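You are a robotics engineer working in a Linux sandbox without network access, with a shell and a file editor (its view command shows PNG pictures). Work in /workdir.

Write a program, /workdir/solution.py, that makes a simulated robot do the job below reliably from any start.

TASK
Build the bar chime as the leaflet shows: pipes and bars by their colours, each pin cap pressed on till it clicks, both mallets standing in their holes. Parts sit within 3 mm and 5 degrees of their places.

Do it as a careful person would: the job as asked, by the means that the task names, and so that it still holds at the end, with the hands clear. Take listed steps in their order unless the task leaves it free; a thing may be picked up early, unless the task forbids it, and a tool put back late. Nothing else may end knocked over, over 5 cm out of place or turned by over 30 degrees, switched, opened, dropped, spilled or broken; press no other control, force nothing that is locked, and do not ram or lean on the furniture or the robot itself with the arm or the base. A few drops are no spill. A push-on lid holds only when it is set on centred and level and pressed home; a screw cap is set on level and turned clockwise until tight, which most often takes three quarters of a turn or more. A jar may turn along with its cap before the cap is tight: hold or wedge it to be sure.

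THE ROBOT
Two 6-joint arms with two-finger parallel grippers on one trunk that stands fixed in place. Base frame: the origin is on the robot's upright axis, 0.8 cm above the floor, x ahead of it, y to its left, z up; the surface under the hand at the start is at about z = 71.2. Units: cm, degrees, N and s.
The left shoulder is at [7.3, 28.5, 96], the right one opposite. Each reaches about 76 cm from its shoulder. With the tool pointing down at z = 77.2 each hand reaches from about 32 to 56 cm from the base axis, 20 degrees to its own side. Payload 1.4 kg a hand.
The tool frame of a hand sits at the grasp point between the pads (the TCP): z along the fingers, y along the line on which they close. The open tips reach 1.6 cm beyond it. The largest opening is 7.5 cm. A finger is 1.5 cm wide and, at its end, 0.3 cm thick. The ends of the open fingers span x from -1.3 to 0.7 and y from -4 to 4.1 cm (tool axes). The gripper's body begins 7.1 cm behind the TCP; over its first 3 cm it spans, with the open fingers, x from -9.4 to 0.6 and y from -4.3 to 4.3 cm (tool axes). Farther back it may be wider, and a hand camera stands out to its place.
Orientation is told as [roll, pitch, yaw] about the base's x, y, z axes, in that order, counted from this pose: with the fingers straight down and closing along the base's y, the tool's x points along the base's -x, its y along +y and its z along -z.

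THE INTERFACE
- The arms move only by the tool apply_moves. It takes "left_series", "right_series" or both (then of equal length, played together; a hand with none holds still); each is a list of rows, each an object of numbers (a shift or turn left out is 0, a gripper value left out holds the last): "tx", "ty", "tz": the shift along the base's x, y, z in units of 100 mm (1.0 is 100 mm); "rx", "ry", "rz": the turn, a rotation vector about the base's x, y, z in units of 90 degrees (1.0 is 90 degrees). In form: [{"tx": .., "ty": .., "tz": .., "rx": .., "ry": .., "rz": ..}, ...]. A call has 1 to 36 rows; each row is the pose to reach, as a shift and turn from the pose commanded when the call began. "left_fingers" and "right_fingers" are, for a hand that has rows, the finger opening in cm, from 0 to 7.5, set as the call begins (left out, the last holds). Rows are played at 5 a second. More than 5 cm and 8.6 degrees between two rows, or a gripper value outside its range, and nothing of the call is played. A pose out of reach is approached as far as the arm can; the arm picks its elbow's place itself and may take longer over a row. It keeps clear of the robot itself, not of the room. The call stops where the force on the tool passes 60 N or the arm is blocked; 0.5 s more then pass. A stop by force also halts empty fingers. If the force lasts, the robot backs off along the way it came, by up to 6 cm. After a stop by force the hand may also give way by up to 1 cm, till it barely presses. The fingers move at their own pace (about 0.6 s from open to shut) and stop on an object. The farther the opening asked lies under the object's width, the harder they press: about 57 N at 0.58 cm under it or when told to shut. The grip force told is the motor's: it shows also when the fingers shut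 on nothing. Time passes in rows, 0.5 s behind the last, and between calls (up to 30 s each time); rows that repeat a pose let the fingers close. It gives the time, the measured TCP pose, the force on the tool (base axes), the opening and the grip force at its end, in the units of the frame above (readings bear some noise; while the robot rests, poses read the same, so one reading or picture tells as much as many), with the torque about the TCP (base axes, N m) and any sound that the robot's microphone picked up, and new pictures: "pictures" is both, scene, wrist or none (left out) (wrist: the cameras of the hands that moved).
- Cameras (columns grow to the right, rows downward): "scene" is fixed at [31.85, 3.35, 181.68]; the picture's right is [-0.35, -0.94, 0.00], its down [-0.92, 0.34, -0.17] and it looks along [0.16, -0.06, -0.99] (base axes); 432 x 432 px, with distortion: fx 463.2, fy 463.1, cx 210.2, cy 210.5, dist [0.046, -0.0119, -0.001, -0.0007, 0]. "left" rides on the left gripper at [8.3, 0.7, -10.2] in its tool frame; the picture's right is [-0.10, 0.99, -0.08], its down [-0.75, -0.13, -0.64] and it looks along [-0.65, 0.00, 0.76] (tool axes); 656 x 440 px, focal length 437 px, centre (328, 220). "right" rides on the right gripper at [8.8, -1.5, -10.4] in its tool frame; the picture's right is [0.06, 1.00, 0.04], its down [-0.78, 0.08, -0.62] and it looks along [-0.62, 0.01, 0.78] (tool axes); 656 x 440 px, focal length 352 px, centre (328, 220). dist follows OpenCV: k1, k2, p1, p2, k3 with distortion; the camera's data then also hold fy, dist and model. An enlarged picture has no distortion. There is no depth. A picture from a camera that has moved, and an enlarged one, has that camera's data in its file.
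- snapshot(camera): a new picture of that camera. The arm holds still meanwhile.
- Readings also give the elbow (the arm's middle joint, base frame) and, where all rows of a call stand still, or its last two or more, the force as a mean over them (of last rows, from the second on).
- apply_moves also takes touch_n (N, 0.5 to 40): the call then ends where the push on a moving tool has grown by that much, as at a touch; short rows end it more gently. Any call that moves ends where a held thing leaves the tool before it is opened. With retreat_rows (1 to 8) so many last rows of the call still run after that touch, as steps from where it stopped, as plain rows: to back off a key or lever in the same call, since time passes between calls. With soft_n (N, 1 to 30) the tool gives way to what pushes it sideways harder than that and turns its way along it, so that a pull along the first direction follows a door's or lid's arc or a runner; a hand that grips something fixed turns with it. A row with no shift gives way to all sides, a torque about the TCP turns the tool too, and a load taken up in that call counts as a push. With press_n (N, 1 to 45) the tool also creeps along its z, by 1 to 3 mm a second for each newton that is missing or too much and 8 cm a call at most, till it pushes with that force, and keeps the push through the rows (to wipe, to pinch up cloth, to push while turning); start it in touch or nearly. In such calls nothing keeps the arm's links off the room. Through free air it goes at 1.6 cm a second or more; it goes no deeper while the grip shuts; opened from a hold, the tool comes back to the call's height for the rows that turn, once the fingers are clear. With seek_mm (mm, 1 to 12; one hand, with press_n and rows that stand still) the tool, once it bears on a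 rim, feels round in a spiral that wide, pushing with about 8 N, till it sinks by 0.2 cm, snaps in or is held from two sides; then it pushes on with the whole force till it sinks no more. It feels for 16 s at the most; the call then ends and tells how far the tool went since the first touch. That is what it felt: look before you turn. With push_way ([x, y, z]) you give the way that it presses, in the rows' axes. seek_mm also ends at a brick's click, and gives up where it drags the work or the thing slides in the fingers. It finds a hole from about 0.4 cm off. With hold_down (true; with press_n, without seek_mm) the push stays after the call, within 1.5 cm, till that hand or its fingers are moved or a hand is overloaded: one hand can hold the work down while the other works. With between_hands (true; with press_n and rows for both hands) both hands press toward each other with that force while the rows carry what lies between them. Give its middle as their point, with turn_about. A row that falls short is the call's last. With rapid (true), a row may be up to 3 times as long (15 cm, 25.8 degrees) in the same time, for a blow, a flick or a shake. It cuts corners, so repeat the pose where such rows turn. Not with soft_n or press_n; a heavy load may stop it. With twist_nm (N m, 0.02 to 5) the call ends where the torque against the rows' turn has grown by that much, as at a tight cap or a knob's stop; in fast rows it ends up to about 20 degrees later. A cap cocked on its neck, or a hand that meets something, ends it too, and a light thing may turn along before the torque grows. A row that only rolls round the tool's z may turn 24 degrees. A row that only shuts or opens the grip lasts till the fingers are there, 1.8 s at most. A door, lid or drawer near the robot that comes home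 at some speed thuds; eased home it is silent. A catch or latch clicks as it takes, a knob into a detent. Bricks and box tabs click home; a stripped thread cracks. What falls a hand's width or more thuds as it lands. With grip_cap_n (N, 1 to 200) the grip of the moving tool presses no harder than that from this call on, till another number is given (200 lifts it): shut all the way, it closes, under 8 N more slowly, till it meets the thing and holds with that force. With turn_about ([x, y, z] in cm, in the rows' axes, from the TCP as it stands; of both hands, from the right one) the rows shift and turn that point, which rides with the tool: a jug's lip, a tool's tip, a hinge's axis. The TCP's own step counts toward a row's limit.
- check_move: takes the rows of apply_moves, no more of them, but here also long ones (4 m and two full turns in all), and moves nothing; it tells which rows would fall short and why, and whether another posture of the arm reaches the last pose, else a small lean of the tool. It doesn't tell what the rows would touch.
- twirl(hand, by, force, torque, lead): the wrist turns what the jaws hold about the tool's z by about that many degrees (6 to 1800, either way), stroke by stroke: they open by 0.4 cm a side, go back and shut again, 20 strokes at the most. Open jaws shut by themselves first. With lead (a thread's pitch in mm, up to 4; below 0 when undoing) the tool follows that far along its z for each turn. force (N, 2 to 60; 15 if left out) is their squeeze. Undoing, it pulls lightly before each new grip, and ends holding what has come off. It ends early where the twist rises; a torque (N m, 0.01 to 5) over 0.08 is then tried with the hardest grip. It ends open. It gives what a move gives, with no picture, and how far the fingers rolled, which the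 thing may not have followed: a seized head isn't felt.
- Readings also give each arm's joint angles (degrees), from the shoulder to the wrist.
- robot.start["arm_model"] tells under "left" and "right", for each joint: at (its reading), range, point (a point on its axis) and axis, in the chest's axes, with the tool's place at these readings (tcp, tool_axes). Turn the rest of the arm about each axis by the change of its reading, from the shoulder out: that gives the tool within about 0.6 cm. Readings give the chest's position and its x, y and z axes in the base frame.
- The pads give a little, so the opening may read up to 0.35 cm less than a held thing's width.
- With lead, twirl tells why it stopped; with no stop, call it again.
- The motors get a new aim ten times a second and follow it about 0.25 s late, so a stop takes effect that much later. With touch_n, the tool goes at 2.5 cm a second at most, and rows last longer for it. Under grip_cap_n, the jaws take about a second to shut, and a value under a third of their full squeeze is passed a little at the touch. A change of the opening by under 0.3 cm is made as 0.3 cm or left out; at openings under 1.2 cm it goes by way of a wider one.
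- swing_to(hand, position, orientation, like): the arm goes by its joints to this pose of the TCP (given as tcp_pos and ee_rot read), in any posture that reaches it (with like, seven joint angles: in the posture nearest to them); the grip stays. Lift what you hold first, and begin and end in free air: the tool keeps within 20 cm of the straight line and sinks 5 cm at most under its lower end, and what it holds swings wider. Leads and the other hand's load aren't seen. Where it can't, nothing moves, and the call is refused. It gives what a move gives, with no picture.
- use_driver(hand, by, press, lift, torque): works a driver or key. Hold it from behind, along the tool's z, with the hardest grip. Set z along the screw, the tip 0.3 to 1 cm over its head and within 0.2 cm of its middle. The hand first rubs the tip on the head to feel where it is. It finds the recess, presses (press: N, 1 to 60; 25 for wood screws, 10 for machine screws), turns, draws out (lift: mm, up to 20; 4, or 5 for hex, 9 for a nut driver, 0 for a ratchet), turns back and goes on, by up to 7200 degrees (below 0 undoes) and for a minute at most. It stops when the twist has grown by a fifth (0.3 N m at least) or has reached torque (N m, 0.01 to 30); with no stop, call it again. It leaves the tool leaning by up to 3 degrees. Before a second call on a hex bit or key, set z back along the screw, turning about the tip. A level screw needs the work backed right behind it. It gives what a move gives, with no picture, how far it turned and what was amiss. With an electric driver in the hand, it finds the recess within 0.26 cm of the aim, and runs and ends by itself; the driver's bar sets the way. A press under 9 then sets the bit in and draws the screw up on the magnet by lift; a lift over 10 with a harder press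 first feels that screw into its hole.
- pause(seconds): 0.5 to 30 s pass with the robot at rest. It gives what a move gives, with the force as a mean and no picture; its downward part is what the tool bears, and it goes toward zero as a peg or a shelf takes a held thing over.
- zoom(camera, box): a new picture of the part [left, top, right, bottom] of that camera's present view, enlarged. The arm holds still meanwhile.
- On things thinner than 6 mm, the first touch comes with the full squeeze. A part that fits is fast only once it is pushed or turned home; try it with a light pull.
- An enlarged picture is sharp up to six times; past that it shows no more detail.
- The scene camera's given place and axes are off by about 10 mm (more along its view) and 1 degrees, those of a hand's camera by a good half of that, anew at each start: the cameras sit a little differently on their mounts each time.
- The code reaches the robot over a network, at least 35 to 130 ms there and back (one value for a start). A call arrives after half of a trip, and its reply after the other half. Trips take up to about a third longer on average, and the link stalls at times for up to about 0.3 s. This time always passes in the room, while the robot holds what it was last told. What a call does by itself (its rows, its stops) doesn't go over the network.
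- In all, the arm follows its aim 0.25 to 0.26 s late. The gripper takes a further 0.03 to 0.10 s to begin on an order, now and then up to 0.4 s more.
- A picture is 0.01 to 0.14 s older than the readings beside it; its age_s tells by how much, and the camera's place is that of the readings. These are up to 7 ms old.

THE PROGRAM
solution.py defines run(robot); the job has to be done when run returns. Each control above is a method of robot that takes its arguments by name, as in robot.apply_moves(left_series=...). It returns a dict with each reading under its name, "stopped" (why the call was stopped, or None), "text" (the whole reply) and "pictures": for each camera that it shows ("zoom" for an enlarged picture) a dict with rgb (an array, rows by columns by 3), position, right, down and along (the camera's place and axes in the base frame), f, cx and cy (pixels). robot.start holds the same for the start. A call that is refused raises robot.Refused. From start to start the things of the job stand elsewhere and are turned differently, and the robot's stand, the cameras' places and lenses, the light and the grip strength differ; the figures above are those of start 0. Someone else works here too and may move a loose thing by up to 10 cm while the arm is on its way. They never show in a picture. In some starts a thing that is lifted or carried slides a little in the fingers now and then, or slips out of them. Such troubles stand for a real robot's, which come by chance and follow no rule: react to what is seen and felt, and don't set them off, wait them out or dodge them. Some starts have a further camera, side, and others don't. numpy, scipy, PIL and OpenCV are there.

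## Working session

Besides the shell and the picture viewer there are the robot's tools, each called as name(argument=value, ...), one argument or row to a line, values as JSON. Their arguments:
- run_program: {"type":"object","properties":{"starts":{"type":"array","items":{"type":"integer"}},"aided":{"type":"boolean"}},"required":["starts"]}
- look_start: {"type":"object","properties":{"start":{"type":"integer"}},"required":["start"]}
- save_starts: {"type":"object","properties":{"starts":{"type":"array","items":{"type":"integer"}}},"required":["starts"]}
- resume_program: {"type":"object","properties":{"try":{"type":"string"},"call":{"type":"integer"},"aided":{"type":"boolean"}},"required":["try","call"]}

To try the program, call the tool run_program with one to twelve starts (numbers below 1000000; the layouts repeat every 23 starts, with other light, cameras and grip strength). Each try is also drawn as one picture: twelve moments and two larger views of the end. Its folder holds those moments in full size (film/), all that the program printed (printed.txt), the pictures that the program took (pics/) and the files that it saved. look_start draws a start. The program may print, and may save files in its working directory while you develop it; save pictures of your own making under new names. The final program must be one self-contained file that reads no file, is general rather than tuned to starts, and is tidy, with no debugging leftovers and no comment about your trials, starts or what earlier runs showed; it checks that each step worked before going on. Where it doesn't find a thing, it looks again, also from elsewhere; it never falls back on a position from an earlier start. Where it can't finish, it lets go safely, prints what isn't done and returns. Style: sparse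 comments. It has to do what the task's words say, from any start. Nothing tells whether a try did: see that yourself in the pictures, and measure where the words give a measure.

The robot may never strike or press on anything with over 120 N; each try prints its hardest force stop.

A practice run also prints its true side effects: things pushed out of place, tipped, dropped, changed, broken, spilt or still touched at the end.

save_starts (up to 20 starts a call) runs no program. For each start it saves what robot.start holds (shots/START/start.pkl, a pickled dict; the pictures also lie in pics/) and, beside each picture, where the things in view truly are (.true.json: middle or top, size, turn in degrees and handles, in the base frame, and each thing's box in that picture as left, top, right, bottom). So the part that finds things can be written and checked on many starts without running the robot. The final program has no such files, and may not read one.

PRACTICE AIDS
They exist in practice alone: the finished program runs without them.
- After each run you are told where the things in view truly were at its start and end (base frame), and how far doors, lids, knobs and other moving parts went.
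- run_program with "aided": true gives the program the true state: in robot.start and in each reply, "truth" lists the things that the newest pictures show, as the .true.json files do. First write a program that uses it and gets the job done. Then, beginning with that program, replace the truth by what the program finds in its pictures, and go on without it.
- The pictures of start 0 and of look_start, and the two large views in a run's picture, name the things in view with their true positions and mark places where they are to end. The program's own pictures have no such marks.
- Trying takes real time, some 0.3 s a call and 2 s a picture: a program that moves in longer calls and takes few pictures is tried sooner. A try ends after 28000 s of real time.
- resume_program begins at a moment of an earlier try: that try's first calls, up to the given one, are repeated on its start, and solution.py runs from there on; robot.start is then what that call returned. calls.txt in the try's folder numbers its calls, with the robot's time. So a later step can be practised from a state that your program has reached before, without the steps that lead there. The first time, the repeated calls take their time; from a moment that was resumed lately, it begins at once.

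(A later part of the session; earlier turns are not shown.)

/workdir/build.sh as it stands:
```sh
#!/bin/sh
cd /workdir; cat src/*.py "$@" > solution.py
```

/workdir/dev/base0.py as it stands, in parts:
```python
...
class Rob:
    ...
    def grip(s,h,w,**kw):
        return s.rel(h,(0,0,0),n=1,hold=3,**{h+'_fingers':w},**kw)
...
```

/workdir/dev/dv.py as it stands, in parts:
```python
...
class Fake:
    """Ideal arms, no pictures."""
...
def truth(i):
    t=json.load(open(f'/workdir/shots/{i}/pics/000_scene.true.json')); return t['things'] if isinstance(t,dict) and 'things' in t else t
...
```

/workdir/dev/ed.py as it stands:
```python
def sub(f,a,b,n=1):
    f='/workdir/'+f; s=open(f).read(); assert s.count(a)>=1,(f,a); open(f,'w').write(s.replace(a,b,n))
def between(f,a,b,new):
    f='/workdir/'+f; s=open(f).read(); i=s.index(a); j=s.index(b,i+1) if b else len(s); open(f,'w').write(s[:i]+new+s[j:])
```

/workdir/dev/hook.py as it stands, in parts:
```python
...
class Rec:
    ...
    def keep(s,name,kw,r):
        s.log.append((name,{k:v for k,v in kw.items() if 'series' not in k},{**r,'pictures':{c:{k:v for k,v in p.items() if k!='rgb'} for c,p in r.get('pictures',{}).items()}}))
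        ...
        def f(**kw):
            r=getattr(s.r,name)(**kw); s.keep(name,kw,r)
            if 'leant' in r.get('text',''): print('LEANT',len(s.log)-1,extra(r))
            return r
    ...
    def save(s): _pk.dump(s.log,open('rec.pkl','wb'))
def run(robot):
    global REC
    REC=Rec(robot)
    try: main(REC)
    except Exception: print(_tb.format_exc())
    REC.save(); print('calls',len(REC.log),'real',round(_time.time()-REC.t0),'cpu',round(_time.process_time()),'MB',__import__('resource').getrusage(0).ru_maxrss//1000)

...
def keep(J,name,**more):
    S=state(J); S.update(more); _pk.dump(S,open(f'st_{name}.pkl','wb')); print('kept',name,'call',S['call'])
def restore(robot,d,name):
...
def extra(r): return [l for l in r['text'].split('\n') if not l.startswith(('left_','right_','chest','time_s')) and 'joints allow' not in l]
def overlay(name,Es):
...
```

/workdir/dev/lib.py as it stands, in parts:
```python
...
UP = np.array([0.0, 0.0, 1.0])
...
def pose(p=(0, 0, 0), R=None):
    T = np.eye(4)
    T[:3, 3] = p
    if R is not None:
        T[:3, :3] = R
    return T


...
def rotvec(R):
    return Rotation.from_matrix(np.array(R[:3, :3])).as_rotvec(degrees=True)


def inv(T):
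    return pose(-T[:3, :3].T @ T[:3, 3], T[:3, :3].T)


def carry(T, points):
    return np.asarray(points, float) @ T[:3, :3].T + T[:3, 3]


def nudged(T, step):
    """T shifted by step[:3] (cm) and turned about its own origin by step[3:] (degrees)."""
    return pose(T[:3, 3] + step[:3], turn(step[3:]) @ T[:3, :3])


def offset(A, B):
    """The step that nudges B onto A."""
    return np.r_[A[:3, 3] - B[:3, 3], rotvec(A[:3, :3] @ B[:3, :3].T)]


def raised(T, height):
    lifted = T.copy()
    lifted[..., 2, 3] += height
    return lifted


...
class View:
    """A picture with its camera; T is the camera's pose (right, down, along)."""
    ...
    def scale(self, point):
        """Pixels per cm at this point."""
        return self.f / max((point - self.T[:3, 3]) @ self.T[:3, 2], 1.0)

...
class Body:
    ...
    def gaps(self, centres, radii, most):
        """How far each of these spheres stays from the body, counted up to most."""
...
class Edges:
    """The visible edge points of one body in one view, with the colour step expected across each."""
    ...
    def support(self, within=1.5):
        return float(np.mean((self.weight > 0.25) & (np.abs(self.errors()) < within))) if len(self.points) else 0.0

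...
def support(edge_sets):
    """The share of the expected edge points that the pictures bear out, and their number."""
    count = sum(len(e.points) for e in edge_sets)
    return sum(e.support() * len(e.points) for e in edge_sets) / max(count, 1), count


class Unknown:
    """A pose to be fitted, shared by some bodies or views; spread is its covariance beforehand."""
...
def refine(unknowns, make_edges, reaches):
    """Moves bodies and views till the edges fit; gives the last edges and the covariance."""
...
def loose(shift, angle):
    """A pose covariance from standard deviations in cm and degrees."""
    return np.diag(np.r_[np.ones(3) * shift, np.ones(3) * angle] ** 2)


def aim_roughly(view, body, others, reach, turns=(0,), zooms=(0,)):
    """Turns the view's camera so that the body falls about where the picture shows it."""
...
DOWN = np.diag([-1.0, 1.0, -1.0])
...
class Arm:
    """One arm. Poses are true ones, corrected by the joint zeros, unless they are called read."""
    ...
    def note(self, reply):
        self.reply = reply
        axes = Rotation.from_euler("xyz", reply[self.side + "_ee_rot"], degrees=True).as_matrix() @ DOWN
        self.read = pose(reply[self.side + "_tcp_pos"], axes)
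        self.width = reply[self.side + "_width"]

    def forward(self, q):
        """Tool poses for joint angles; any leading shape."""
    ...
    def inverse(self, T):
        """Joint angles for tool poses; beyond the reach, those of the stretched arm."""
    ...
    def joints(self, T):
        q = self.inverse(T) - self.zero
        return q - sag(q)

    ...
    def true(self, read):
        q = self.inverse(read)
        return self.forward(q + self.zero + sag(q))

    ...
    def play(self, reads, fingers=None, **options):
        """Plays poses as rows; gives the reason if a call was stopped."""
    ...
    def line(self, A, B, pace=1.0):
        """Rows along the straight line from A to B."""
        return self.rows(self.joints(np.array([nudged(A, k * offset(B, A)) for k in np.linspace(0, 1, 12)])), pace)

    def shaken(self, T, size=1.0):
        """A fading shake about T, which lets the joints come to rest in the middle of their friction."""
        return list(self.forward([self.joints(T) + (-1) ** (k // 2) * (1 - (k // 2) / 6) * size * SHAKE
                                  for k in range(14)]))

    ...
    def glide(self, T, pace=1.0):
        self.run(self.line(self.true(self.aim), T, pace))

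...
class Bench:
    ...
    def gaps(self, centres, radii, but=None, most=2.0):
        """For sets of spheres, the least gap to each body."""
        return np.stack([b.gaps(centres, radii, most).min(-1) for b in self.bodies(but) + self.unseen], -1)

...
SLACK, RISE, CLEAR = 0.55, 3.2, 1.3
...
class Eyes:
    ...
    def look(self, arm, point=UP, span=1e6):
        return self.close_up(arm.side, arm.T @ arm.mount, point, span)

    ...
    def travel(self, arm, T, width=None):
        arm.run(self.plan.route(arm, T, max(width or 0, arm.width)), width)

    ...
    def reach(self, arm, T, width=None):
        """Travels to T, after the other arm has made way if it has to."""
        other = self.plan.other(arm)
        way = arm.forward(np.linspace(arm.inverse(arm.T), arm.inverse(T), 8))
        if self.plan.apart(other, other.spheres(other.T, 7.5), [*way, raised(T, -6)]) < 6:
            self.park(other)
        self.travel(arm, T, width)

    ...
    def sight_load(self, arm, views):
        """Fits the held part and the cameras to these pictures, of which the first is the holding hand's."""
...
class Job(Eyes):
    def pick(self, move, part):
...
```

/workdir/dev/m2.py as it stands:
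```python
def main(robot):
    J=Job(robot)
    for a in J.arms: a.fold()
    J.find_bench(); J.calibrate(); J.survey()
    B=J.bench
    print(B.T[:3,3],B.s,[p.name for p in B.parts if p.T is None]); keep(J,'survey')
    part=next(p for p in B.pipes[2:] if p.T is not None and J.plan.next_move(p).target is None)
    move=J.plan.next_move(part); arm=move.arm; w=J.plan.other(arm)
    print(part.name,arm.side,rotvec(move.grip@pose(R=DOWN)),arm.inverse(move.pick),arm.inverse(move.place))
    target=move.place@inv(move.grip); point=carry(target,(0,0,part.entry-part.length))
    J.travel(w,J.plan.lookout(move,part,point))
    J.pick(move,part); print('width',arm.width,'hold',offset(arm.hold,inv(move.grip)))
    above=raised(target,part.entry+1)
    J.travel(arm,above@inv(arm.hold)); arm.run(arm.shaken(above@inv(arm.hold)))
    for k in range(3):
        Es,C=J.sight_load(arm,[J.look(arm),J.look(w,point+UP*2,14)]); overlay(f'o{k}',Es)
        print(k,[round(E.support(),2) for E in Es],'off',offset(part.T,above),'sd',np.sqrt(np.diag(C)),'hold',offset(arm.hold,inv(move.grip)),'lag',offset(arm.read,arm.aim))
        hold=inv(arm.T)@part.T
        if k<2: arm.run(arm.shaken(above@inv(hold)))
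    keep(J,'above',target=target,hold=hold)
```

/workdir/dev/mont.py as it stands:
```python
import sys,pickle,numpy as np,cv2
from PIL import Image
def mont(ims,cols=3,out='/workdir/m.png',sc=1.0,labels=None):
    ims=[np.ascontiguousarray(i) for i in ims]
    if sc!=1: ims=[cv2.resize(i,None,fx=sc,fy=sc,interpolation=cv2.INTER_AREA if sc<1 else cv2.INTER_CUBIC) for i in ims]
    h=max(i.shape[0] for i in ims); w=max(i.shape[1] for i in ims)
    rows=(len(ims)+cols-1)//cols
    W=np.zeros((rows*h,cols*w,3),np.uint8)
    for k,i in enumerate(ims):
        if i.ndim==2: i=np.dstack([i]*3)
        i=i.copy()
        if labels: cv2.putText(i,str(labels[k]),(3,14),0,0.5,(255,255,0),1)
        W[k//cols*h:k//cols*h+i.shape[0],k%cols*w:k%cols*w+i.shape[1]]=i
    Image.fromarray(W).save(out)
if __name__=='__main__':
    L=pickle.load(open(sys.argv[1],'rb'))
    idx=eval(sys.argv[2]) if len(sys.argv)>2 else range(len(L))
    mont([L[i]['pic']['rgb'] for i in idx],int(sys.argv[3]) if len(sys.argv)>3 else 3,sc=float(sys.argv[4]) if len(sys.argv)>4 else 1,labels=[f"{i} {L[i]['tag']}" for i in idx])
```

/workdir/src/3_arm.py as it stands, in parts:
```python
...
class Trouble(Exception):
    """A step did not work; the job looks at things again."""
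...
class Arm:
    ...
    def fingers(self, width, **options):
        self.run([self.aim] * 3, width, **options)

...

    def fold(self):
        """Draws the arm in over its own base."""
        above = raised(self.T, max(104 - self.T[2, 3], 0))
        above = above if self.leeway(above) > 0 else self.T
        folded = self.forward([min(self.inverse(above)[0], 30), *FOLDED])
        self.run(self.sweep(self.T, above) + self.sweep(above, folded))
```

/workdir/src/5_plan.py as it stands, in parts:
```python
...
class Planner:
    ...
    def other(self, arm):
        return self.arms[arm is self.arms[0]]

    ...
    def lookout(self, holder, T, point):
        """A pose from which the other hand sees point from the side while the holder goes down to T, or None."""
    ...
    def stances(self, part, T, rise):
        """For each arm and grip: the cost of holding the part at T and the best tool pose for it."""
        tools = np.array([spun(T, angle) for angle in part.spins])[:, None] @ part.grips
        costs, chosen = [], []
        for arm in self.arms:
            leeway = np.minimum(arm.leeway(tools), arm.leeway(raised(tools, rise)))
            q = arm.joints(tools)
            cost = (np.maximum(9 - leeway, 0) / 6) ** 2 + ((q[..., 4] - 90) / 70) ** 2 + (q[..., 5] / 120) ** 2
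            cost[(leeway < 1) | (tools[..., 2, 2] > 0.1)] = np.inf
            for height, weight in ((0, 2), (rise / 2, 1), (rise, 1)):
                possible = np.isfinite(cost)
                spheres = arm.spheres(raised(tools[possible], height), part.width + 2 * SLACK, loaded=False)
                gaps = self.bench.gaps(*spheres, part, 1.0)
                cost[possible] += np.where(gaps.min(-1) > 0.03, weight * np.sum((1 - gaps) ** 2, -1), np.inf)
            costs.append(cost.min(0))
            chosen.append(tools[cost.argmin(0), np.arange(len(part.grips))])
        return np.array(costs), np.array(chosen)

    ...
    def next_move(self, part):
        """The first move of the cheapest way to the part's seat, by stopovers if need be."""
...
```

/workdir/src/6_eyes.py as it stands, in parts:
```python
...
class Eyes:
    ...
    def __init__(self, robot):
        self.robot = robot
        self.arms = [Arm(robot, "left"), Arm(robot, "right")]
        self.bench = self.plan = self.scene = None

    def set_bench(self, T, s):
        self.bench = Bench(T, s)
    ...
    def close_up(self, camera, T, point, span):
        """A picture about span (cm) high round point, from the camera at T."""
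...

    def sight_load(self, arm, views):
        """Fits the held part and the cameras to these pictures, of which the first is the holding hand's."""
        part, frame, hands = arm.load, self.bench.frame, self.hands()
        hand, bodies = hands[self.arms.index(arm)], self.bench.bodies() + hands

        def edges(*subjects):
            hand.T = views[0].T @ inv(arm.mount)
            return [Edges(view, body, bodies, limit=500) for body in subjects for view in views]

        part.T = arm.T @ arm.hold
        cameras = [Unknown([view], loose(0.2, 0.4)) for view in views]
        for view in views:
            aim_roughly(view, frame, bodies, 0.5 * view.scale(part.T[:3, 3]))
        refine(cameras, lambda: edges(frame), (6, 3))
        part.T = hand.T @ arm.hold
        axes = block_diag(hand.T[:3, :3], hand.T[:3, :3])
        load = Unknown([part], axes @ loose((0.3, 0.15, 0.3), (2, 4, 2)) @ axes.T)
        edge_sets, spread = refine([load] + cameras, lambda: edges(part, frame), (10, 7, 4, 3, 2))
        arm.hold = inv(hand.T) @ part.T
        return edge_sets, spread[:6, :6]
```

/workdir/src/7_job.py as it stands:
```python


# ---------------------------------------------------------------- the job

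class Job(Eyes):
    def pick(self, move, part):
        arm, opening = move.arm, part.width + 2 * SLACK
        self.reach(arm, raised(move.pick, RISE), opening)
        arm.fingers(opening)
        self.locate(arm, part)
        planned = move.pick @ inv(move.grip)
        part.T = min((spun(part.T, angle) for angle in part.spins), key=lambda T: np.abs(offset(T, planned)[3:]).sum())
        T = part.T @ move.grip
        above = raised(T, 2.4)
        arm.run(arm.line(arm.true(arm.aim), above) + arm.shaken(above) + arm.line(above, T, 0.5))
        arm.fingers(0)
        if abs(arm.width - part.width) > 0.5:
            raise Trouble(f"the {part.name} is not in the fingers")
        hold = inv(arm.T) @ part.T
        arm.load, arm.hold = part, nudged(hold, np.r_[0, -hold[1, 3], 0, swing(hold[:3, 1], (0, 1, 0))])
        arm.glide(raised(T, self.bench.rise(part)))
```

```bash
cd /workdir/dev; python3 - <<'E'
from ed import *
sub('src/5_plan.py','''                cost[possible] += np.where(gaps.min(-1) > 0.03, weight * np.sum((1 - gaps) ** 2, -1), np.inf)
''','''                tight = np.sum((1 - gaps) ** 2 + 25 * np.maximum(0.1 - gaps, 0), -1)
                cost[possible] += np.where(gaps.min(-1) > -0.2, weight * tight, np.inf)
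''')
open('/workdir/dev/m2.py','w').write('''def main(robot):
    J,S=restore(robot,'/workdir/runs/010_start9','survey'); B=J.bench
    part=B.pipes[0]
    move=J.plan.next_move(part); arm=move.arm; w=J.plan.other(arm)
    print(part.name,arm.side,rotvec(move.grip@pose(R=DOWN)),arm.inverse(move.pick),arm.inverse(move.place))
    target=move.place@inv(move.grip); point=carry(target,(0,0,part.entry-part.drop-part.length))
    T0=part.T; J.pick(move,part); print('located',offset(part.T,T0),'width',arm.width,'hold',offset(arm.hold,inv(move.grip)))
    above=raised(target,part.entry-part.drop+1)
    J.reach(arm,above@inv(arm.hold)); part.T=above; J.travel(w,J.plan.lookout(arm,move.place,point)); arm.run(arm.shaken(above@inv(arm.hold)))
    for k in range(3):
        Es,C=J.sight_load(arm,[J.look(arm),J.look(w,point+UP*2,14)]); overlay(f'o{k}',Es)
        print(k,[round(E.support(),2) for E in Es],'off',offset(part.T,above),'sd',np.sqrt(np.diag(C)),'hold',offset(arm.hold,inv(move.grip)),'lag',offset(arm.read,arm.aim))
        hold=inv(arm.T)@part.T
        if k<2: arm.run(arm.shaken(above@inv(hold)))
    keep(J,'above',target=target,hold=hold)
''')
E
cd ..; ./build.sh dev/hook.py dev/m2.py
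```

```text
(no output)
```

resume_program(
  try="010_start9",
  call=62,
)

```text
start 9: the program ran to its end; ended at 123 s after 18 calls; force stops 0; side effects: chime pipe1 is still touched; picture: runs/011_start9/film.png
truly, at the start (base frame, cm): red collared pipe middle [51.3, -17.0, 76.1], turned -140.0 degrees; red tone bar middle [36.9, 37.9, 73.8], turned -82.0 degrees; orange collared pipe middle [52.4, -10.7, 75.7], turned -14.0 degrees; orange tone bar middle [35.4, 48.8, 73.8], turned -82.0 degrees; yellow collared pipe middle [51.4, -21.7, 75.3], turned -78.0 degrees; yellow tone bar middle [37.7, 32.5, 73.8], turned -82.0 degrees; green collared pipe middle [43.8, -20.4, 74.8], turned -82.0 degrees; green tone bar middle [36.2, 43.4, 73.8], turned -82.0 degrees; blue collared pipe middle [39.0, -13.2, 74.6], turned -94.0 degrees; blue tone bar middle [40.0, 12.8, 73.8], turned -172.0 degrees; purple collared pipe middle [37.6, -3.2, 74.2], turned -119.0 degrees; purple tone bar middle [34.4, 12.0, 73.8], turned 8.0 degrees; chime mallet middle [55.9, -8.5, 81.0], turned -82.0 degrees; chime mallet middle [57.1, -17.3, 81.0], turned -82.0 degrees; pin cap middle [27.3, 1.4, 71.8], turned 144.0 degrees; pin cap middle [35.5, -5.9, 73.1], turned -105.0 degrees
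truly, at the end (base frame, cm): red collared pipe middle [51.8, 24.9, 84.4], turned -97.0 degrees; red tone bar middle [36.9, 37.9, 73.8], turned -82.0 degrees; orange collared pipe middle [52.4, -10.7, 75.7], turned -14.0 degrees; orange tone bar middle [35.4, 48.8, 73.8], turned -82.0 degrees; yellow collared pipe middle [51.4, -21.7, 75.3], turned -78.0 degrees; yellow tone bar middle [37.7, 32.5, 73.8], turned -82.0 degrees; green collared pipe middle [43.8, -20.4, 74.8], turned -82.0 degrees; green tone bar middle [36.2, 43.4, 73.8], turned -82.0 degrees; blue collared pipe middle [39.0, -13.2, 74.6], turned -94.0 degrees; blue tone bar middle [40.0, 12.8, 73.8], turned -172.0 degrees; purple collared pipe middle [37.6, -3.2, 74.2], turned -119.0 degrees; purple tone bar middle [34.4, 12.0, 73.8], turned 8.0 degrees; chime mallet middle [55.9, -8.5, 81.0], turned -82.0 degrees; chime mallet middle [57.1, -17.3, 81.0], turned -82.0 degrees; pin cap middle [27.3, 1.4, 71.8], turned 144.0 degrees; pin cap middle [35.5, -5.9, 73.1], turned -105.0 degrees
red pipe left [  0. -45.   0.] [46.88 66.46 53.4  15.09 90.14  0.12] [  6.8   26.28 122.99 -14.27  89.68  -0.32]
located [ -0.08  -0.19   0.03  -0.47   0.2  -47.67] width 2.66 hold [ 0.36  0.    0.26  0.    0.22 -0.  ]
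0 [0.77, 0.55, 0.79, 0.76] off [-0.41  0.01 -0.35  0.63  0.32 -0.11] sd [0.01 0.01 0.01 0.13 0.15 2.  ] hold [ 0.39 -0.    0.12 -0.43  0.17  0.46] lag [-0.22  0.09 -0.4   0.01  0.48 -0.01]
1 [0.77, 0.64, 0.78, 0.77] off [-0.08  0.07 -0.1  -0.06  0.34  0.16] sd [0.01 0.01 0.01 0.13 0.14 2.  ] hold [ 0.39 -0.    0.13 -0.41  0.14  0.44] lag [-0.07  0.04 -0.12 -0.07  0.38  0.18]
2 [0.77, 0.55, 0.79, 0.77] off [-0.33  0.12 -0.45  0.18  0.58  0.23] sd [0.01 0.01 0.01 0.14 0.15 2.  ] hold [ 0.39 -0.    0.12 -0.4   0.19  0.44] lag [-0.3   0.09 -0.43  0.23  0.51  0.25]
kept above call 80
calls 19 real 39 cpu 4 MB 127
```

View /workdir/runs/011_start9/o1.png

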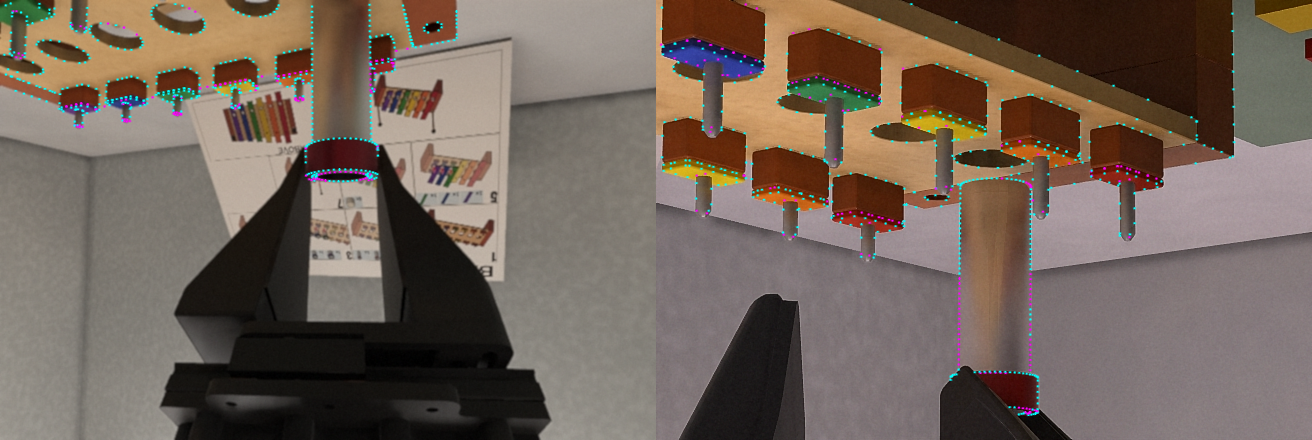

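```bash
cd /workdir; cat runs/011_start9/calls.txt | tail -22 | tr '\n' ';'; ls runs/011_start9/pics | tr '\n' ' '
```

```text
59 82.0 s zoom;60 82.1 s zoom;61 82.2 s zoom;62 82.2 s zoom;63 90.5 s apply_moves;64 91.5 s apply_moves;65 92.7 s apply_moves;66 92.7 s snapshot;67 98.3 s apply_moves;68 99.7 s apply_moves;69 101.5 s apply_moves;70 108.1 s apply_moves;71 110.9 s apply_moves;72 114.3 s apply_moves;73 114.4 s snapshot;74 114.4 s zoom;75 118.5 s apply_moves;76 118.6 s snapshot;77 118.7 s zoom;78 122.5 s apply_moves;79 122.6 s snapshot;80 122.7 s zoom;075_zoom.json 075_zoom.png 080_left.json 080_left.png 090_left.json 090_left.png 091_zoom.json 091_zoom.png 093_left.json 093_left.png 094_zoom.json 094_zoom.png 097_left.json 097_left.png 098_zoom.json 098_zoom.png 
```

```bash
cd /workdir
cat > dev/m3.py <<'E'
def main(robot):
    J,S=restore(robot,'/workdir/runs/011_start9','above'); B=J.bench; arm,w=J.arms; part=arm.load
    target,hold=S['target'],S['hold']
    above=raised(target,part.entry-part.drop+1)@inv(hold)
    arm.glide(raised(above,4)); q0=arm.inverse(arm.aim); D=[]
    sg=np.array([1,1,-1,1,1,1.])
    seq=np.r_[np.arange(0,1.61,.2),np.arange(1.4,-1.61,-.2),np.arange(-1.5,1.01,.1)]
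    for d in seq:
        arm.run([arm.forward(q0+d*sg)]); a=arm.inverse(arm.read)-q0
        arm.note(robot.pause(seconds=1)); D.append(np.r_[d*sg,a,arm.inverse(arm.read)-q0,arm.reply['left_force']])
    np.save('hyst.npy',D)
    arm.run(arm.line(arm.true(arm.aim),above)+arm.shaken(above))
    low=raised(above,-0.6); arm.glide(low,0.3)
    print('before',offset(arm.T,low))
    r=robot.apply_moves(left_series=[{}]*2,press_n=6,seek_mm=5,push_way=[0,0,-1]); t=arm.reply['time_s']; arm.note(r); print(r['time_s']-t,extra(r),r['stopped'],r['left_force'],offset(arm.T,low),[k for k in r if not k.startswith(('left','right'))])
    r=robot.pause(seconds=1); arm.note(r); print(extra(r),r['left_force'],offset(arm.T,low))
    Es,C=J.sight_load(arm,[J.look(arm),J.look(w,target[:3,3],14)]); overlay('o0',Es); print('part',offset(part.T,target),'hold',offset(arm.hold,hold))
E
./build.sh dev/hook.py dev/m3.py
```

```text
(no output)
```

resume_program(
  try="011_start9",
  call=80,
)

```text
start 9: the program ran to its end; ended at 273 s after 109 calls; force stops 0; side effects: chime frame is still touched; chime pipe1 is still touched; picture: runs/012_start9/film.png
truly, at the start (base frame, cm): red collared pipe middle [51.3, -17.0, 76.1], turned -140.0 degrees; red tone bar middle [36.9, 37.9, 73.8], turned -82.0 degrees; orange collared pipe middle [52.4, -10.7, 75.7], turned -14.0 degrees; orange tone bar middle [35.4, 48.8, 73.8], turned -82.0 degrees; yellow collared pipe middle [51.4, -21.7, 75.3], turned -78.0 degrees; yellow tone bar middle [37.7, 32.5, 73.8], turned -82.0 degrees; green collared pipe middle [43.8, -20.4, 74.8], turned -82.0 degrees; green tone bar middle [36.2, 43.4, 73.8], turned -82.0 degrees; blue collared pipe middle [39.0, -13.2, 74.6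], turned -94.0 degrees; blue tone bar middle [40.0, 12.8, 73.8], turned -172.0 degrees; purple collared pipe middle [37.6, -3.2, 74.2], turned -119.0 degrees; purple tone bar middle [34.4, 12.0, 73.8], turned 8.0 degrees; chime mallet middle [55.9, -8.5, 81.0], turned -82.0 degrees; chime mallet middle [57.1, -17.3, 81.0], turned -82.0 degrees; pin cap middle [27.3, 1.4, 71.8], turned 144.0 degrees; pin cap middle [35.5, -5.9, 73.1], turned -105.0 degrees
truly, at the end (base frame, cm): red collared pipe middle [52.7, 24.8, 78.0], turned -98.0 degrees; red tone bar middle [37.0, 37.9, 73.8], turned -82.0 degrees; orange collared pipe middle [52.4, -10.7, 75.7], turned -14.0 degrees; orange tone bar middle [35.4, 48.8, 73.8], turned -82.0 degrees; yellow collared pipe middle [51.4, -21.7, 75.3], turned -78.0 degrees; yellow tone bar middle [37.7, 32.5, 73.8], turned -82.0 degrees; green collared pipe middle [43.8, -20.4, 74.8], turned -82.0 degrees; green tone bar middle [36.2, 43.4, 73.8], turned -82.0 degrees; blue collared pipe middle [39.0, -13.2, 74.6], turned -94.0 degrees; blue tone bar middle [40.0, 12.8, 73.8], turned -172.0 degrees; purple collared pipe middle [37.6, -3.2, 74.2], turned -119.0 degrees; purple tone bar middle [34.4, 12.0, 73.8], turned 8.0 degrees; chime mallet middle [55.9, -8.5, 81.0], turned -82.0 degrees; chime mallet middle [57.1, -17.3, 81.0], turned -82.0 degrees; pin cap middle [27.3, 1.4, 71.8], turned 144.0 degrees; pin cap middle [35.5, -5.9, 73.1], turned -105.0 degrees
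before [-0.03  0.01  0.01  0.05 -0.01 -0.14]
21.399999999999977 ['the left tool went since the first touch: [0.25, 0.03, -0.05]'] None [-1.1, -0.6, 4.1] [ 0.32  0.06 -6.36 -0.03 -3.29 -0.12] ['stopped', 'text', 'time_s', 'the left tool went since the first touch', 'chest position', 'chest axes', 'pictures']
[] [0.4, 0.3, 4.6] [ 0.32  0.06 -6.36 -0.03 -3.29 -0.12]
part [ 0.08  0.05 -0.32  0.35 -4.85  0.19] hold [-0.12  0.1   0.08 -0.06 -1.23  0.6 ]
calls 110 real 156 cpu 2 MB 122
```

```bash
cd /workdir; python3 - <<'E'
import numpy as np,cv2
D=np.load('runs/012_start9/hyst.npy')
W=np.full((700,1200,3),255,np.uint8)
for j in range(6):
    ox,oy=(j%3)*400+200,(j//3)*350+175
    P=lambda x,y:(int(ox+x*100),int(oy-y*100))
    for g in np.arange(-1.5,1.6,.5): cv2.line(W,P(g,-1.6),P(g,1.6),(220,220,220)); cv2.line(W,P(-1.8,g),P(1.8,g),(220,220,220))
    cv2.line(W,P(-1.6,-1.6),P(1.6,1.6),(150,150,150))
    for c,col in ((6,(255,0,0)),(12,(0,0,255))):
        pts=[P(a,b) for a,b in zip(D[:,j],D[:,c+j])]
        cv2.polylines(W,[np.array(pts)],False,col); [cv2.circle(W,p,2,col,-1) for p in pts]
cv2.imwrite('m.png',W)
np.set_printoptions(precision=1,suppress=True,linewidth=200); print(D[::3,18:].T)
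E
```

```text
[[-0.5 -0.8 -1.9 -1.3 -0.5 -0.1  0.4  0.7  1.  -0.7 -1.7 -0.9 -1.8 -0.3 -0.7 -0.7 -0.8]
 [ 0.8 -0.3  0.7 -0.8 -0.5 -0.2 -0.5 -0.2 -0.7  0.2  0.6  1.3  0.1  0.6  0.5  0.8 -0.5]
 [-1.4 -0.1  0.3  0.2  0.1 -0.9 -0.2 -0.5 -0.4 -1.6 -0.2  0.6  0.2  0.3 -0.2 -0.3  0.1]]
```

View /workdir/m.png

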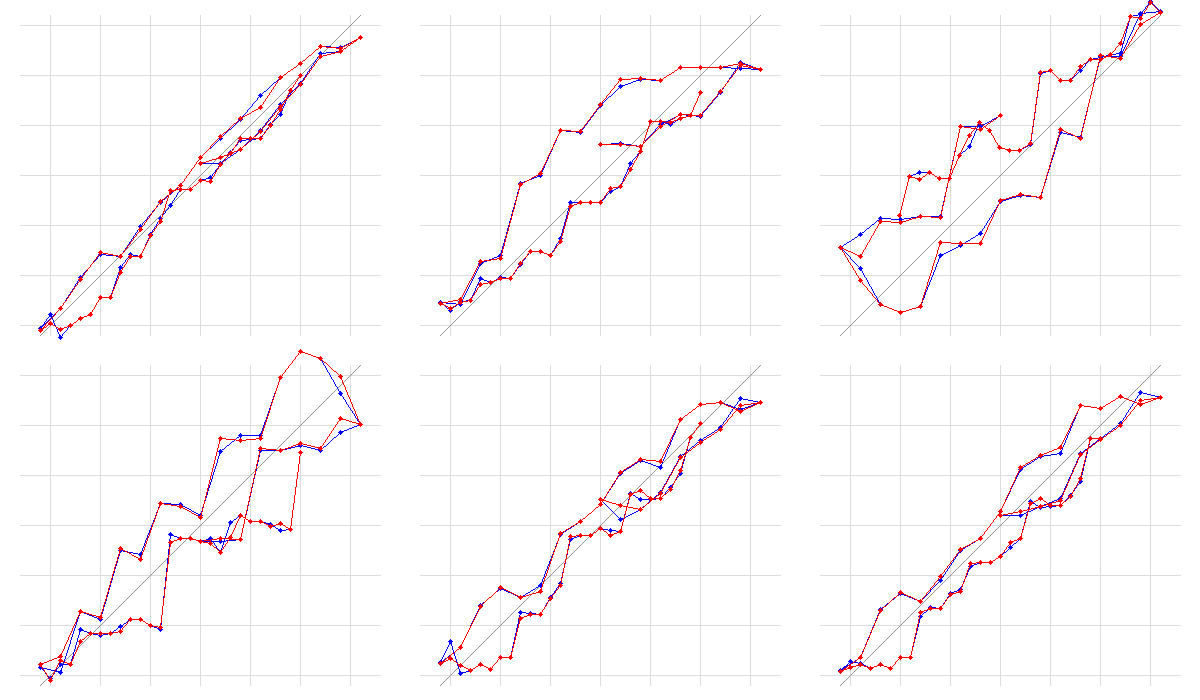

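```bash
cd /workdir/dev; cat ../src/*.py > lib.py; cat > h1.py <<'E'
from dv import *
L=pickle.load(open('/workdir/runs/012_start9/rec.pkl','rb'))
a=Arm(Fake(9),'left'); D=[]
for n,k,r in L:
    if 'left_tcp_pos' in r:
        a.note(r); q=np.delete(r['left_joint angles'],2); D.append(np.r_[q,offset(a.read,a.forward(q))])
D=np.array(D); print(D[:,6:].mean(0),D[:,6:].std(0)); print(D[3:60:2,:6].T)
print(L[-4][2]['text'])
print(L[-2][2].keys(), L[-2][2]['pictures'], L[-2][2]['text'][:300])
L=pickle.load(open('/workdir/runs/010_start9/rec.pkl','rb'))
for n,k,r in L:
    if 'left_tcp_pos' in r: a.note(r); q=np.delete(r['left_joint angles'],2)
    if 'left' in r['pictures']:
        v=View({**r['pictures']['left'],'rgb':np.zeros((2,2,3))}); print(offset(inv(a.read)@v.told,a.mount),offset(inv(a.forward(q))@v.told,a.mount))
E
python3 h1.py
```

```text
[ 0.01  0.01 -0.02  0.01  0.   -0.01] [0.02 0.03 0.03 0.04 0.05 0.05]
[[  6.7   6.8   6.9   7.1   7.3   7.6   7.8   7.9   8.1   8.    7.9   7.8   7.6   7.3   7.2   7.1   6.8   6.6   6.4   6.1   5.9   5.9   5.7   5.4   5.1   5.2   5.1   5.2   5.2]
 [ 13.7  13.7  13.7  13.9  14.   14.   14.2  14.4  14.5  14.4  14.5  14.5  14.4  14.3  14.3  14.3  14.1  13.8  13.8  13.4  13.3  12.6  12.5  12.1  12.1  12.1  12.1  12.1  12.3]
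 [111.6 111.4 111.4 110.6 110.5 110.5 110.5 110.2 110.2 110.  109.7 109.7 109.7 110.3 110.3 110.3 110.6 110.7 110.7 111.4 111.4 112.1 112.1 112.5 112.6 112.6 112.6 112.6 112.2]
 [  8.6   8.7   8.7   9.5   9.6   9.6   9.6   9.9   9.9  10.3  10.4  10.4  10.2   9.6   9.6   9.6   9.    9.    9.    8.5   8.5   7.9   8.    7.4   7.4   7.4   7.4   7.4   7.7]
 [ 90.3  90.3  90.4  90.4  90.9  91.   91.1  91.4  91.4  91.4  91.4  91.4  91.2  90.8  90.7  90.7  90.4  90.2  90.1  89.5  89.5  89.5  89.4  89.   88.9  88.9  88.7  88.7  88.8]
 [  1.3   1.4   1.5   1.5   2.    2.1   2.3   2.6   2.6   2.5   2.5   2.5   2.4   2.    1.9   1.8   1.4   1.2   1.1   0.8   0.6   0.6   0.5   0.   -0.2  -0.1  -0.1  -0.1  -0.1]]
time_s: 271.2
left_tcp_pos: [52.22, 24.65, 82.09]
left_ee_rot: [-0.8, -50.0, -5.2]
left_force: [-1.1, -0.6, 4.1]
left_mean force: [-0.95, 0.1, 4.67]
left_torque: [0.08, 0.1, 0.04]
left_width: 2.66
left_grasp_force: 54.2
left_joint angles: [6.6, 26.9, 0.0, 124.5, -21.4, 90.3, 1.0]
left_elbow: [19.9, 28.4, 119.49]
right_tcp_pos: [27.01, -17.86, 95.58]
right_ee_rot: [-2.0, -50.6, 61.2]
right_force: [1.5, -1.2, 0.2]
right_mean force: [1.02, -0.39, 0.64]
right_torque: [0.01, 0.01, -0.01]
right_width: 3.8
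right_grasp_force: 0.0
right_joint angles: [13.0, -37.1, 0.0, 145.2, 31.4, 56.5, -34.5]
right_elbow: [-7.6, -33.08, 117.1]
left joints allow a turn about the tool's z of: [120.0, -120.0]
the left tool went since the first touch: [0.25, 0.03, -0.05]
chest position: [-0.02, -0.01, 96.02]
chest axes: [[1.0, 0.0, 0.0001], [0.0, 1.0, 0.0], [-0.0001, 0.0, 1.0]]
dict_keys(['stopped', 'text', 'taken', 'pictures']) {'left': {'position': array([39.82, 27.12, 82.43]), 'right': array([0.19, 0.98, 0.01]), 'down': array([-0.03, -0.  ,  1.  ]), 'along': array([ 0.98, -0.19,  0.03]), 'f': 353.3, 'cx': 328.0, 'cy': 220.0, 'age_s': 0.106}} taken
[0. 0. 0. 0. 0. 0.] [-0.01  0.01  0.01 -0.06  0.01  0.  ]
[-0.01  0.01  0.03 -0.06  0.07 -0.03] [-0.03  0.01  0.04 -0.01  0.02 -0.  ]
[-0.05 -0.01  0.02 -0.07  0.07 -0.02] [-0.01  0.    0.04  0.    0.04 -0.05]
[-0.02 -0.04  0.01 -0.07 -0.   -0.  ] [ 0.01 -0.03  0.02 -0.01  0.04 -0.04]
[-0.05 -0.01  0.02  0.02  0.07  0.01] [ 0.03 -0.02  0.03 -0.01  0.09 -0.07]
[-0.04 -0.04 -0.02 -0.04  0.06 -0.02] [-0.   -0.02  0.01  0.02  0.08 -0.01]
[-0.02 -0.02  0.03  0.02  0.01  0.05] [-0.03 -0.07  0.05  0.    0.09 -0.03]
[-0.04  0.    0.03  0.03  0.05  0.02] [-0.06 -0.06  0.05  0.04  0.01 -0.12]
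```

```bash
cd /workdir
cat > dev/m3.py <<'E'
def main(robot):
    J,S=restore(robot,'/workdir/runs/011_start9','above'); B=J.bench; arm,w=J.arms; part=arm.load
    target,hold=S['target'],S['hold']
    tip=hold@pose((0,0,-part.length)); rim=raised(target,part.entry-part.drop)@pose((0,0,-part.length))
    at=lambda x,y,z,a=0,b=0: nudged(rim,np.array([x,y,z,a,b,0.]))@inv(tip)
    where=lambda: offset(arm.T@tip,rim)[:5]
    rows=lambda Ts: list(arm.forward(arm.joints(np.array(Ts))))
    def start(x,y):
        arm.run(arm.line(arm.true(arm.aim),at(0,0,1.2),0.7)+arm.shaken(at(x,y,1.2))+arm.line(at(x,y,1.2),at(x,y,-0.8),0.3))
    for k in range(4):
        start(0,0); print('plain',where())
    for name,R,Wb,z in (('circle',0.9,0,-0.8),('both',0.6,3,-0.8),('wobble',0,4,-0.8)):
      for a in (0,1.57,3.14,4.71):
        x,y=0.3*np.cos(a),0.3*np.sin(a); start(x,y); w0=where()
        Ts=[]
        for k in range(30):
            g=min((k+1)/14,1,(29-k)/5); c,s=np.cos(k*np.pi/3),np.sin(k*np.pi/3)
            Ts.append(at(x+R*g*c,y+R*g*s,z,Wb*g*s,-Wb*g*c))
        st=arm.play(rows(Ts)); print(name,w0,'->',where(),st)
    for a in (0,1.57,3.14,4.71):
        x,y=0.3*np.cos(a),0.3*np.sin(a); start(x,y); w0=where()
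        r=robot.apply_moves(left_series=[{}]*2,press_n=3,seek_mm=6,push_way=[0,0,-1]); t=arm.reply['time_s']; arm.note(r); print('seek',w0,'->',where(),round(r['time_s']-t,1),extra(r),r['left_force'])
        h=3-where()[2]; A=arm.read
        arm.note(robot.apply_moves(left_series=[dict(tz=h/10*k/8) for k in range(1,9)])); print('  lifted',offset(arm.read,A),h)
        T=rows([at(0,0,3)])[0]; t=arm.reply['time_s']
        arm.note(robot.swing_to(hand='left',position=T[:3,3].tolist(),orientation=Rotation.from_matrix(T[:3,:3]@DOWN).as_euler('xyz',degrees=True).tolist(),like=arm.reply['left_joint angles'])); arm.aim=T
        print('  swung',offset(arm.read,T),round(arm.reply['time_s']-t,1),extra(arm.reply))
    Es,C=J.sight_load(arm,[J.look(arm),J.look(w,target[:3,3]+UP*3,14)]); overlay('o0',Es); print('hold',offset(inv(arm.T)@part.T,hold))
E
./build.sh dev/hook.py dev/m3.py
```

```text
(no output)
```

resume_program(
  try="011_start9",
  call=80,
)

```text
start 9: the program ran to its end; ended at 409 s after 46 calls; force stops 0; side effects: chime pipe1 is still touched; picture: runs/013_start9/film.png
truly, at the start (base frame, cm): red collared pipe middle [51.3, -17.0, 76.1], turned -140.0 degrees; red tone bar middle [36.9, 37.9, 73.8], turned -82.0 degrees; orange collared pipe middle [52.4, -10.7, 75.7], turned -14.0 degrees; orange tone bar middle [35.4, 48.8, 73.8], turned -82.0 degrees; yellow collared pipe middle [51.4, -21.7, 75.3], turned -78.0 degrees; yellow tone bar middle [37.7, 32.5, 73.8], turned -82.0 degrees; green collared pipe middle [43.8, -20.4, 74.8], turned -82.0 degrees; green tone bar middle [36.2, 43.4, 73.8], turned -82.0 degrees; blue collared pipe middle [39.0, -13.2, 74.6], turned -94.0 degrees; blue tone bar middle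 [40.0, 12.8, 73.8], turned -172.0 degrees; purple collared pipe middle [37.6, -3.2, 74.2], turned -119.0 degrees; purple tone bar middle [34.4, 12.0, 73.8], turned 8.0 degrees; chime mallet middle [55.9, -8.5, 81.0], turned -82.0 degrees; chime mallet middle [57.1, -17.3, 81.0], turned -82.0 degrees; pin cap middle [27.3, 1.4, 71.8], turned 144.0 degrees; pin cap middle [35.5, -5.9, 73.1], turned -105.0 degrees
truly, at the end (base frame, cm): red collared pipe middle [51.4, 24.7, 86.8], turned -105.0 degrees; red tone bar middle [37.0, 37.9, 73.8], turned -82.0 degrees; orange collared pipe middle [52.4, -10.7, 75.7], turned -14.0 degrees; orange tone bar middle [35.4, 48.8, 73.8], turned -82.0 degrees; yellow collared pipe middle [51.4, -21.7, 75.3], turned -78.0 degrees; yellow tone bar middle [37.7, 32.5, 73.8], turned -82.0 degrees; green collared pipe middle [43.8, -20.4, 74.8], turned -82.0 degrees; green tone bar middle [36.2, 43.4, 73.8], turned -82.0 degrees; blue collared pipe middle [39.0, -13.2, 74.6], turned -94.0 degrees; blue tone bar middle [40.0, 12.8, 73.8], turned -172.0 degrees; purple collared pipe middle [37.6, -3.2, 74.2], turned -119.0 degrees; purple tone bar middle [34.5, 12.0, 73.8], turned 8.0 degrees; chime mallet middle [55.9, -8.7, 81.0], turned -82.0 degrees; chime mallet middle [57.1, -17.3, 81.0], turned -82.0 degrees; pin cap middle [27.3, 1.4, 71.8], turned 144.0 degrees; pin cap middle [35.5, -5.9, 73.1], turned -105.0 degrees
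plain [ 0.04 -0.06 -0.62 -0.01 -0.01]
plain [ 0.02 -0.03 -0.71  0.07  0.08]
plain [ 0.04 -0.01 -0.61 -0.07  0.09]
plain [ 0.02  0.09 -0.56  0.19 -0.03]
circle [ 0.7   0.01 -0.07  0.03 -1.11] -> [ 0.99 -0.08 -0.04 -0.18 -2.09] None
circle [ 0.37  0.29 -0.06 -0.03 -1.01] -> [-0.07  0.1  -0.73 -0.38 -0.19] None
circle [-0.1   0.04 -0.48 -0.1  -0.41] -> [-0.19 -0.05 -0.64 -0.26 -0.5 ] None
circle [ 0.39 -0.34 -0.05 -0.15 -0.99] -> [ 0.66 -0.29 -0.05 -0.15 -1.79] None
both [ 0.74 -0.07 -0.06 -0.17 -1.09] -> [ 1.01 -0.1  -0.06 -0.2  -1.48] None
both [ 0.39  0.15 -0.09 -0.13 -1.21] -> [ 0.59  0.26 -0.02 -0.26 -1.19] None
both [-0.19 -0.02 -0.57  0.02 -0.43] -> [-0.25  0.03 -0.76  0.14  0.16] None
both [ 0.2  -0.27 -0.06 -0.06 -0.7 ] -> [ 0.75 -0.37 -0.04 -0.24 -1.38] None
wobble [ 0.69 -0.14 -0.05 -0.07 -0.79] -> [ 1.2  -0.12 -0.06 -0.25 -2.08] None
wobble [ 0.42  0.28 -0.04 -0.04 -1.01] -> [ 0.86  0.18 -0.02 -0.23 -1.69] None
wobble [-0.12 -0.   -0.56 -0.11 -0.41] -> [-0.14 -0.   -0.88 -0.03 -0.22] None
wobble [-0.03 -0.24 -0.19  0.01 -0.  ] -> [-0.14 -0.15 -1.07  0.33  0.56] None
seek [ 0.84 -0.14 -0.05 -0.3  -1.17] -> [ 1.71 -0.42 -0.1  -2.78 -9.94] 17.3 ['the left tool went since the first touch: [-0.49, -0.18, -0.06]'] [-1.4, -1.8, 6.4]
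  lifted [-1.84  0.86  0.19  1.43  6.22  0.97] 3.1020747497584864
  swung [-0.19  0.06 -0.11 -0.2   0.13 -0.13] 0.9 []
seek [ 0.01  0.1  -0.72 -0.17 -0.11] -> [ 0.87 -0.14 -5.96 -0.31 -6.88] 20.5 ['the left tool went since the first touch: [0.1, 0.01, -0.12]'] [0.8, 0.7, 4.2]
  lifted [-2.51 -0.05  6.13  0.25  6.3  -0.81] 8.957077860164873
  swung [-0.12  0.03  0.14  0.03 -0.4   0.16] 0.9 []
seek [ 0.23 -0.12 -0.06  0.01 -1.32] -> [  0.97  -0.74  -0.09  -1.2  -10.05] 17.1 ['the left tool went since the first touch: [-0.47, -0.6, -0.07]'] [3.2, -0.5, 5.6]
  lifted [-2.09  0.33  0.14  0.86  6.05 -0.03] 3.089199231323164
  swung [-0.21 -0.03 -0.09 -0.07  0.11  0.22] 0.9 []
seek [ 0.51 -0.33 -0.06 -0.1  -1.19] -> [  1.84  -0.88  -0.11   0.22 -10.14] 17.1 ['the left tool went since the first touch: [0.05, -0.36, -0.09]'] [2.4, 1.3, 5.2]
  lifted [-2.28 -0.58  0.2  -0.18  6.44 -1.17] 3.1069411195084626
  swung [-0.15  0.   -0.17  0.15  0.3   0.14] 0.9 []
hold [-1.08  0.38  0.42 -0.98  9.04 -0.47]
calls 47 real 512 cpu 2 MB 122
```

```bash
cd /workdir
cd dev; python3 - <<'E'
from ed import *
between('src/6_eyes.py','    def sight_load(',None,'''    def sight(self, arm, part, point, spread):
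        """Measures a part over the frame from this hand and from the side; gives how well it fits."""
        bench, hands, other = self.bench, self.hands(), self.plan.other(arm)
        hand, bodies = hands[self.arms.index(arm)], bench.bodies() + hands
        middle, span = (point + part.T[:3, 3]) / 2, 10 + 0.7 * np.max(part.high - part.low)
        views = [self.look(arm, middle, span)]
        if self.watching:
            views.append(self.look(other, middle, span))
        if not self.watching or isinstance(part, Mallet):
            views.append(self.close_up("scene", self.scene, middle, span + 8))

        def edges(*subjects):
            hand.T = views[0].T @ inv(arm.mount)
            return [Edges(view, body, bodies, limit=500) for body in subjects for view in views]

        cameras = [Unknown([view], loose(0.2, 0.4)) for view in views]
        for view in views:
            aim_roughly(view, bench.frame, bodies, 0.5 * view.scale(point))
        refine(cameras, lambda: edges(bench.frame), (6, 3))
        if arm.load:
            part.T = hand.T @ arm.hold
        edge_sets, self.C = refine([Unknown([part], spread)] + cameras, lambda: edges(part, bench.frame), (10, 7, 4, 3, 2))
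        arm.hold = inv(hand.T) @ part.T
        self.Es = edge_sets
        return support(edge_sets[:len(views)])[0]
''')
sub('src/6_eyes.py','self.bench = self.plan = self.scene = None\n','self.bench = self.plan = self.scene = None\n        self.watching = False\n')
open('/workdir/src/7_job.py','a').write('''
    def gauge(self, arm, point):
        """The held part's pose in the tool's axes, with what the arm is off by here."""
        part, axes = arm.load, block_diag(arm.T[:3, :3], arm.T[:3, :3])
        part.T = arm.T @ arm.hold
        if self.sight(arm, part, point, axes @ loose((0.3, 0.15, 0.3), (2, 4, 2)) @ axes.T) < 0.4:
            raise Trouble(f"the {part.name} is not to be seen in the fingers")
        return inv(arm.T) @ part.T

    def insert(self, move, part):
        """Brings the held part into its hole or onto its pins."""
        arm, seat = move.arm, move.place @ inv(move.grip)
        rim = raised(seat, part.entry - part.drop)
        foot = (0, 0, -part.length)
        point, lags = carry(rim, foot), []
        self.reach(arm, raised(rim, 1.6) @ inv(arm.hold))
        part.T = raised(rim, 1.6)
        lookout = self.plan.lookout(arm, move.place, point)
        self.watching = lookout is not None
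        if self.watching:
            self.travel(self.plan.other(arm), lookout)
        arm.run([arm.aim] * 2)
        for attempt in range(8):
            T = rim @ inv(self.gauge(arm, point))
            if attempt:
                lags.append(carry(arm.T @ arm.hold, foot) - carry(arm.true(arm.aim) @ arm.hold, foot))
                T[:2, 3] -= np.mean(lags, axis=0)[:2]
            arm.dip(T, 1.2, -0.7)
            self.gauge(arm, point)
            if carry(part.T, foot)[2] < point[2] - 0.3:
                return T
            arm.dip(T, 1.6, 0.45)
        raise Trouble(f"the {part.name} doesn't go in")

    def release(self, arm):
        part, arm.load = arm.load, None
        arm.fingers(part.width + 2 * SLACK)
        arm.glide(raised(arm.T, RISE))
''')
sub('src/7_job.py','''        above = raised(T, 2.4)
        arm.run(arm.line(arm.true(arm.aim), above) + arm.shaken(above) + arm.line(above, T, 0.5))
''','''        arm.dip(T, 2.4, 0)
''')
sub('src/3_arm.py','''    def fold(self):''','''    def dip(self, T, start, end):
        """Settles at the height start over T and sinks slowly to the height end."""
        above = raised(T, start)
        self.run(self.line(self.true(self.aim), above, 0.7) + self.shaken(above))
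        self.run(self.line(above, raised(T, end), 0.3))

    def fold(self):''')
open('/workdir/dev/hook.py','a').write('''
def now(): return len(REC.log)-1+REC.first
def wrap(cls,name):
    def deco(f):
        old=getattr(cls,name); setattr(cls,name,lambda *a,**k:f(old,*a,**k))
    return deco
@wrap(Job,'sight')
def _(old,J,arm,part,point,spread):
    h=arm.hold; r=old(J,arm,part,point,spread); overlay(f'o{now():03d}',J.Es); f=(0,0,-part.length)
    print('   sight',now(),[round(E.support(),2) for E in J.Es],'foot',carry(part.T,f)-point,'lean',np.degrees(part.T[:2,2]).round(1),'dhold',offset(arm.hold,h).round(1) if arm.load else '','lag',carry(arm.T@arm.hold,f)-carry(arm.true(arm.aim)@arm.hold,f))
    return r
@wrap(Job,'pick')
def _(old,J,move,part):
    k=int(np.abs(part.grips-move.grip).sum((1,2)).argmin()); T0=part.T
    print(now(),part.name,move.arm.side,list(itertools.product(part.tilts,part.shifts,part.bites))[k],'relay' if move.target is not None else '',move.arm.reply['time_s'])
    r=old(J,move,part)
    if move.arm.load: print('   moved',(part.T-T0)[:3,3],'width',round(move.arm.width-part.width,2),'hold',offset(move.arm.hold,inv(move.grip)))
    return r
''')
open('/workdir/dev/m2.py','w').write('''def main(robot):
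    J,S=restore(robot,'/workdir/runs/010_start9','survey'); B=J.bench
    for p,s in zip(sorted(B.caps,key=lambda p:-p.T[1,3]),B.pins[::-1]): p.seat=s
    print([p.T[:3,3] for p in B.caps],[p.T[2,2].round(1) for p in B.caps])
    for part in [B.pipes[5],B.bars[5],max(B.caps,key=lambda p:p.T[1,3])]:
        move=J.plan.next_move(part); arm=move.arm; seat=move.place@inv(move.grip)
        J.pick(move,part); T=J.insert(move,part)
        if isinstance(part,Cap): keep(J,'cap',T=T,seat=seat); return
        arm.glide(raised(T,part.drop-part.entry),0.5); J.release(arm)
        part.T=raised(seat,-part.drop); J.sight(arm,part,carry(part.T,(0,0,-part.length)),loose(.3,3)); part.done=True
''')
E
cd ..; ./build.sh dev/hook.py dev/m2.py
```

```text
(no output)
```

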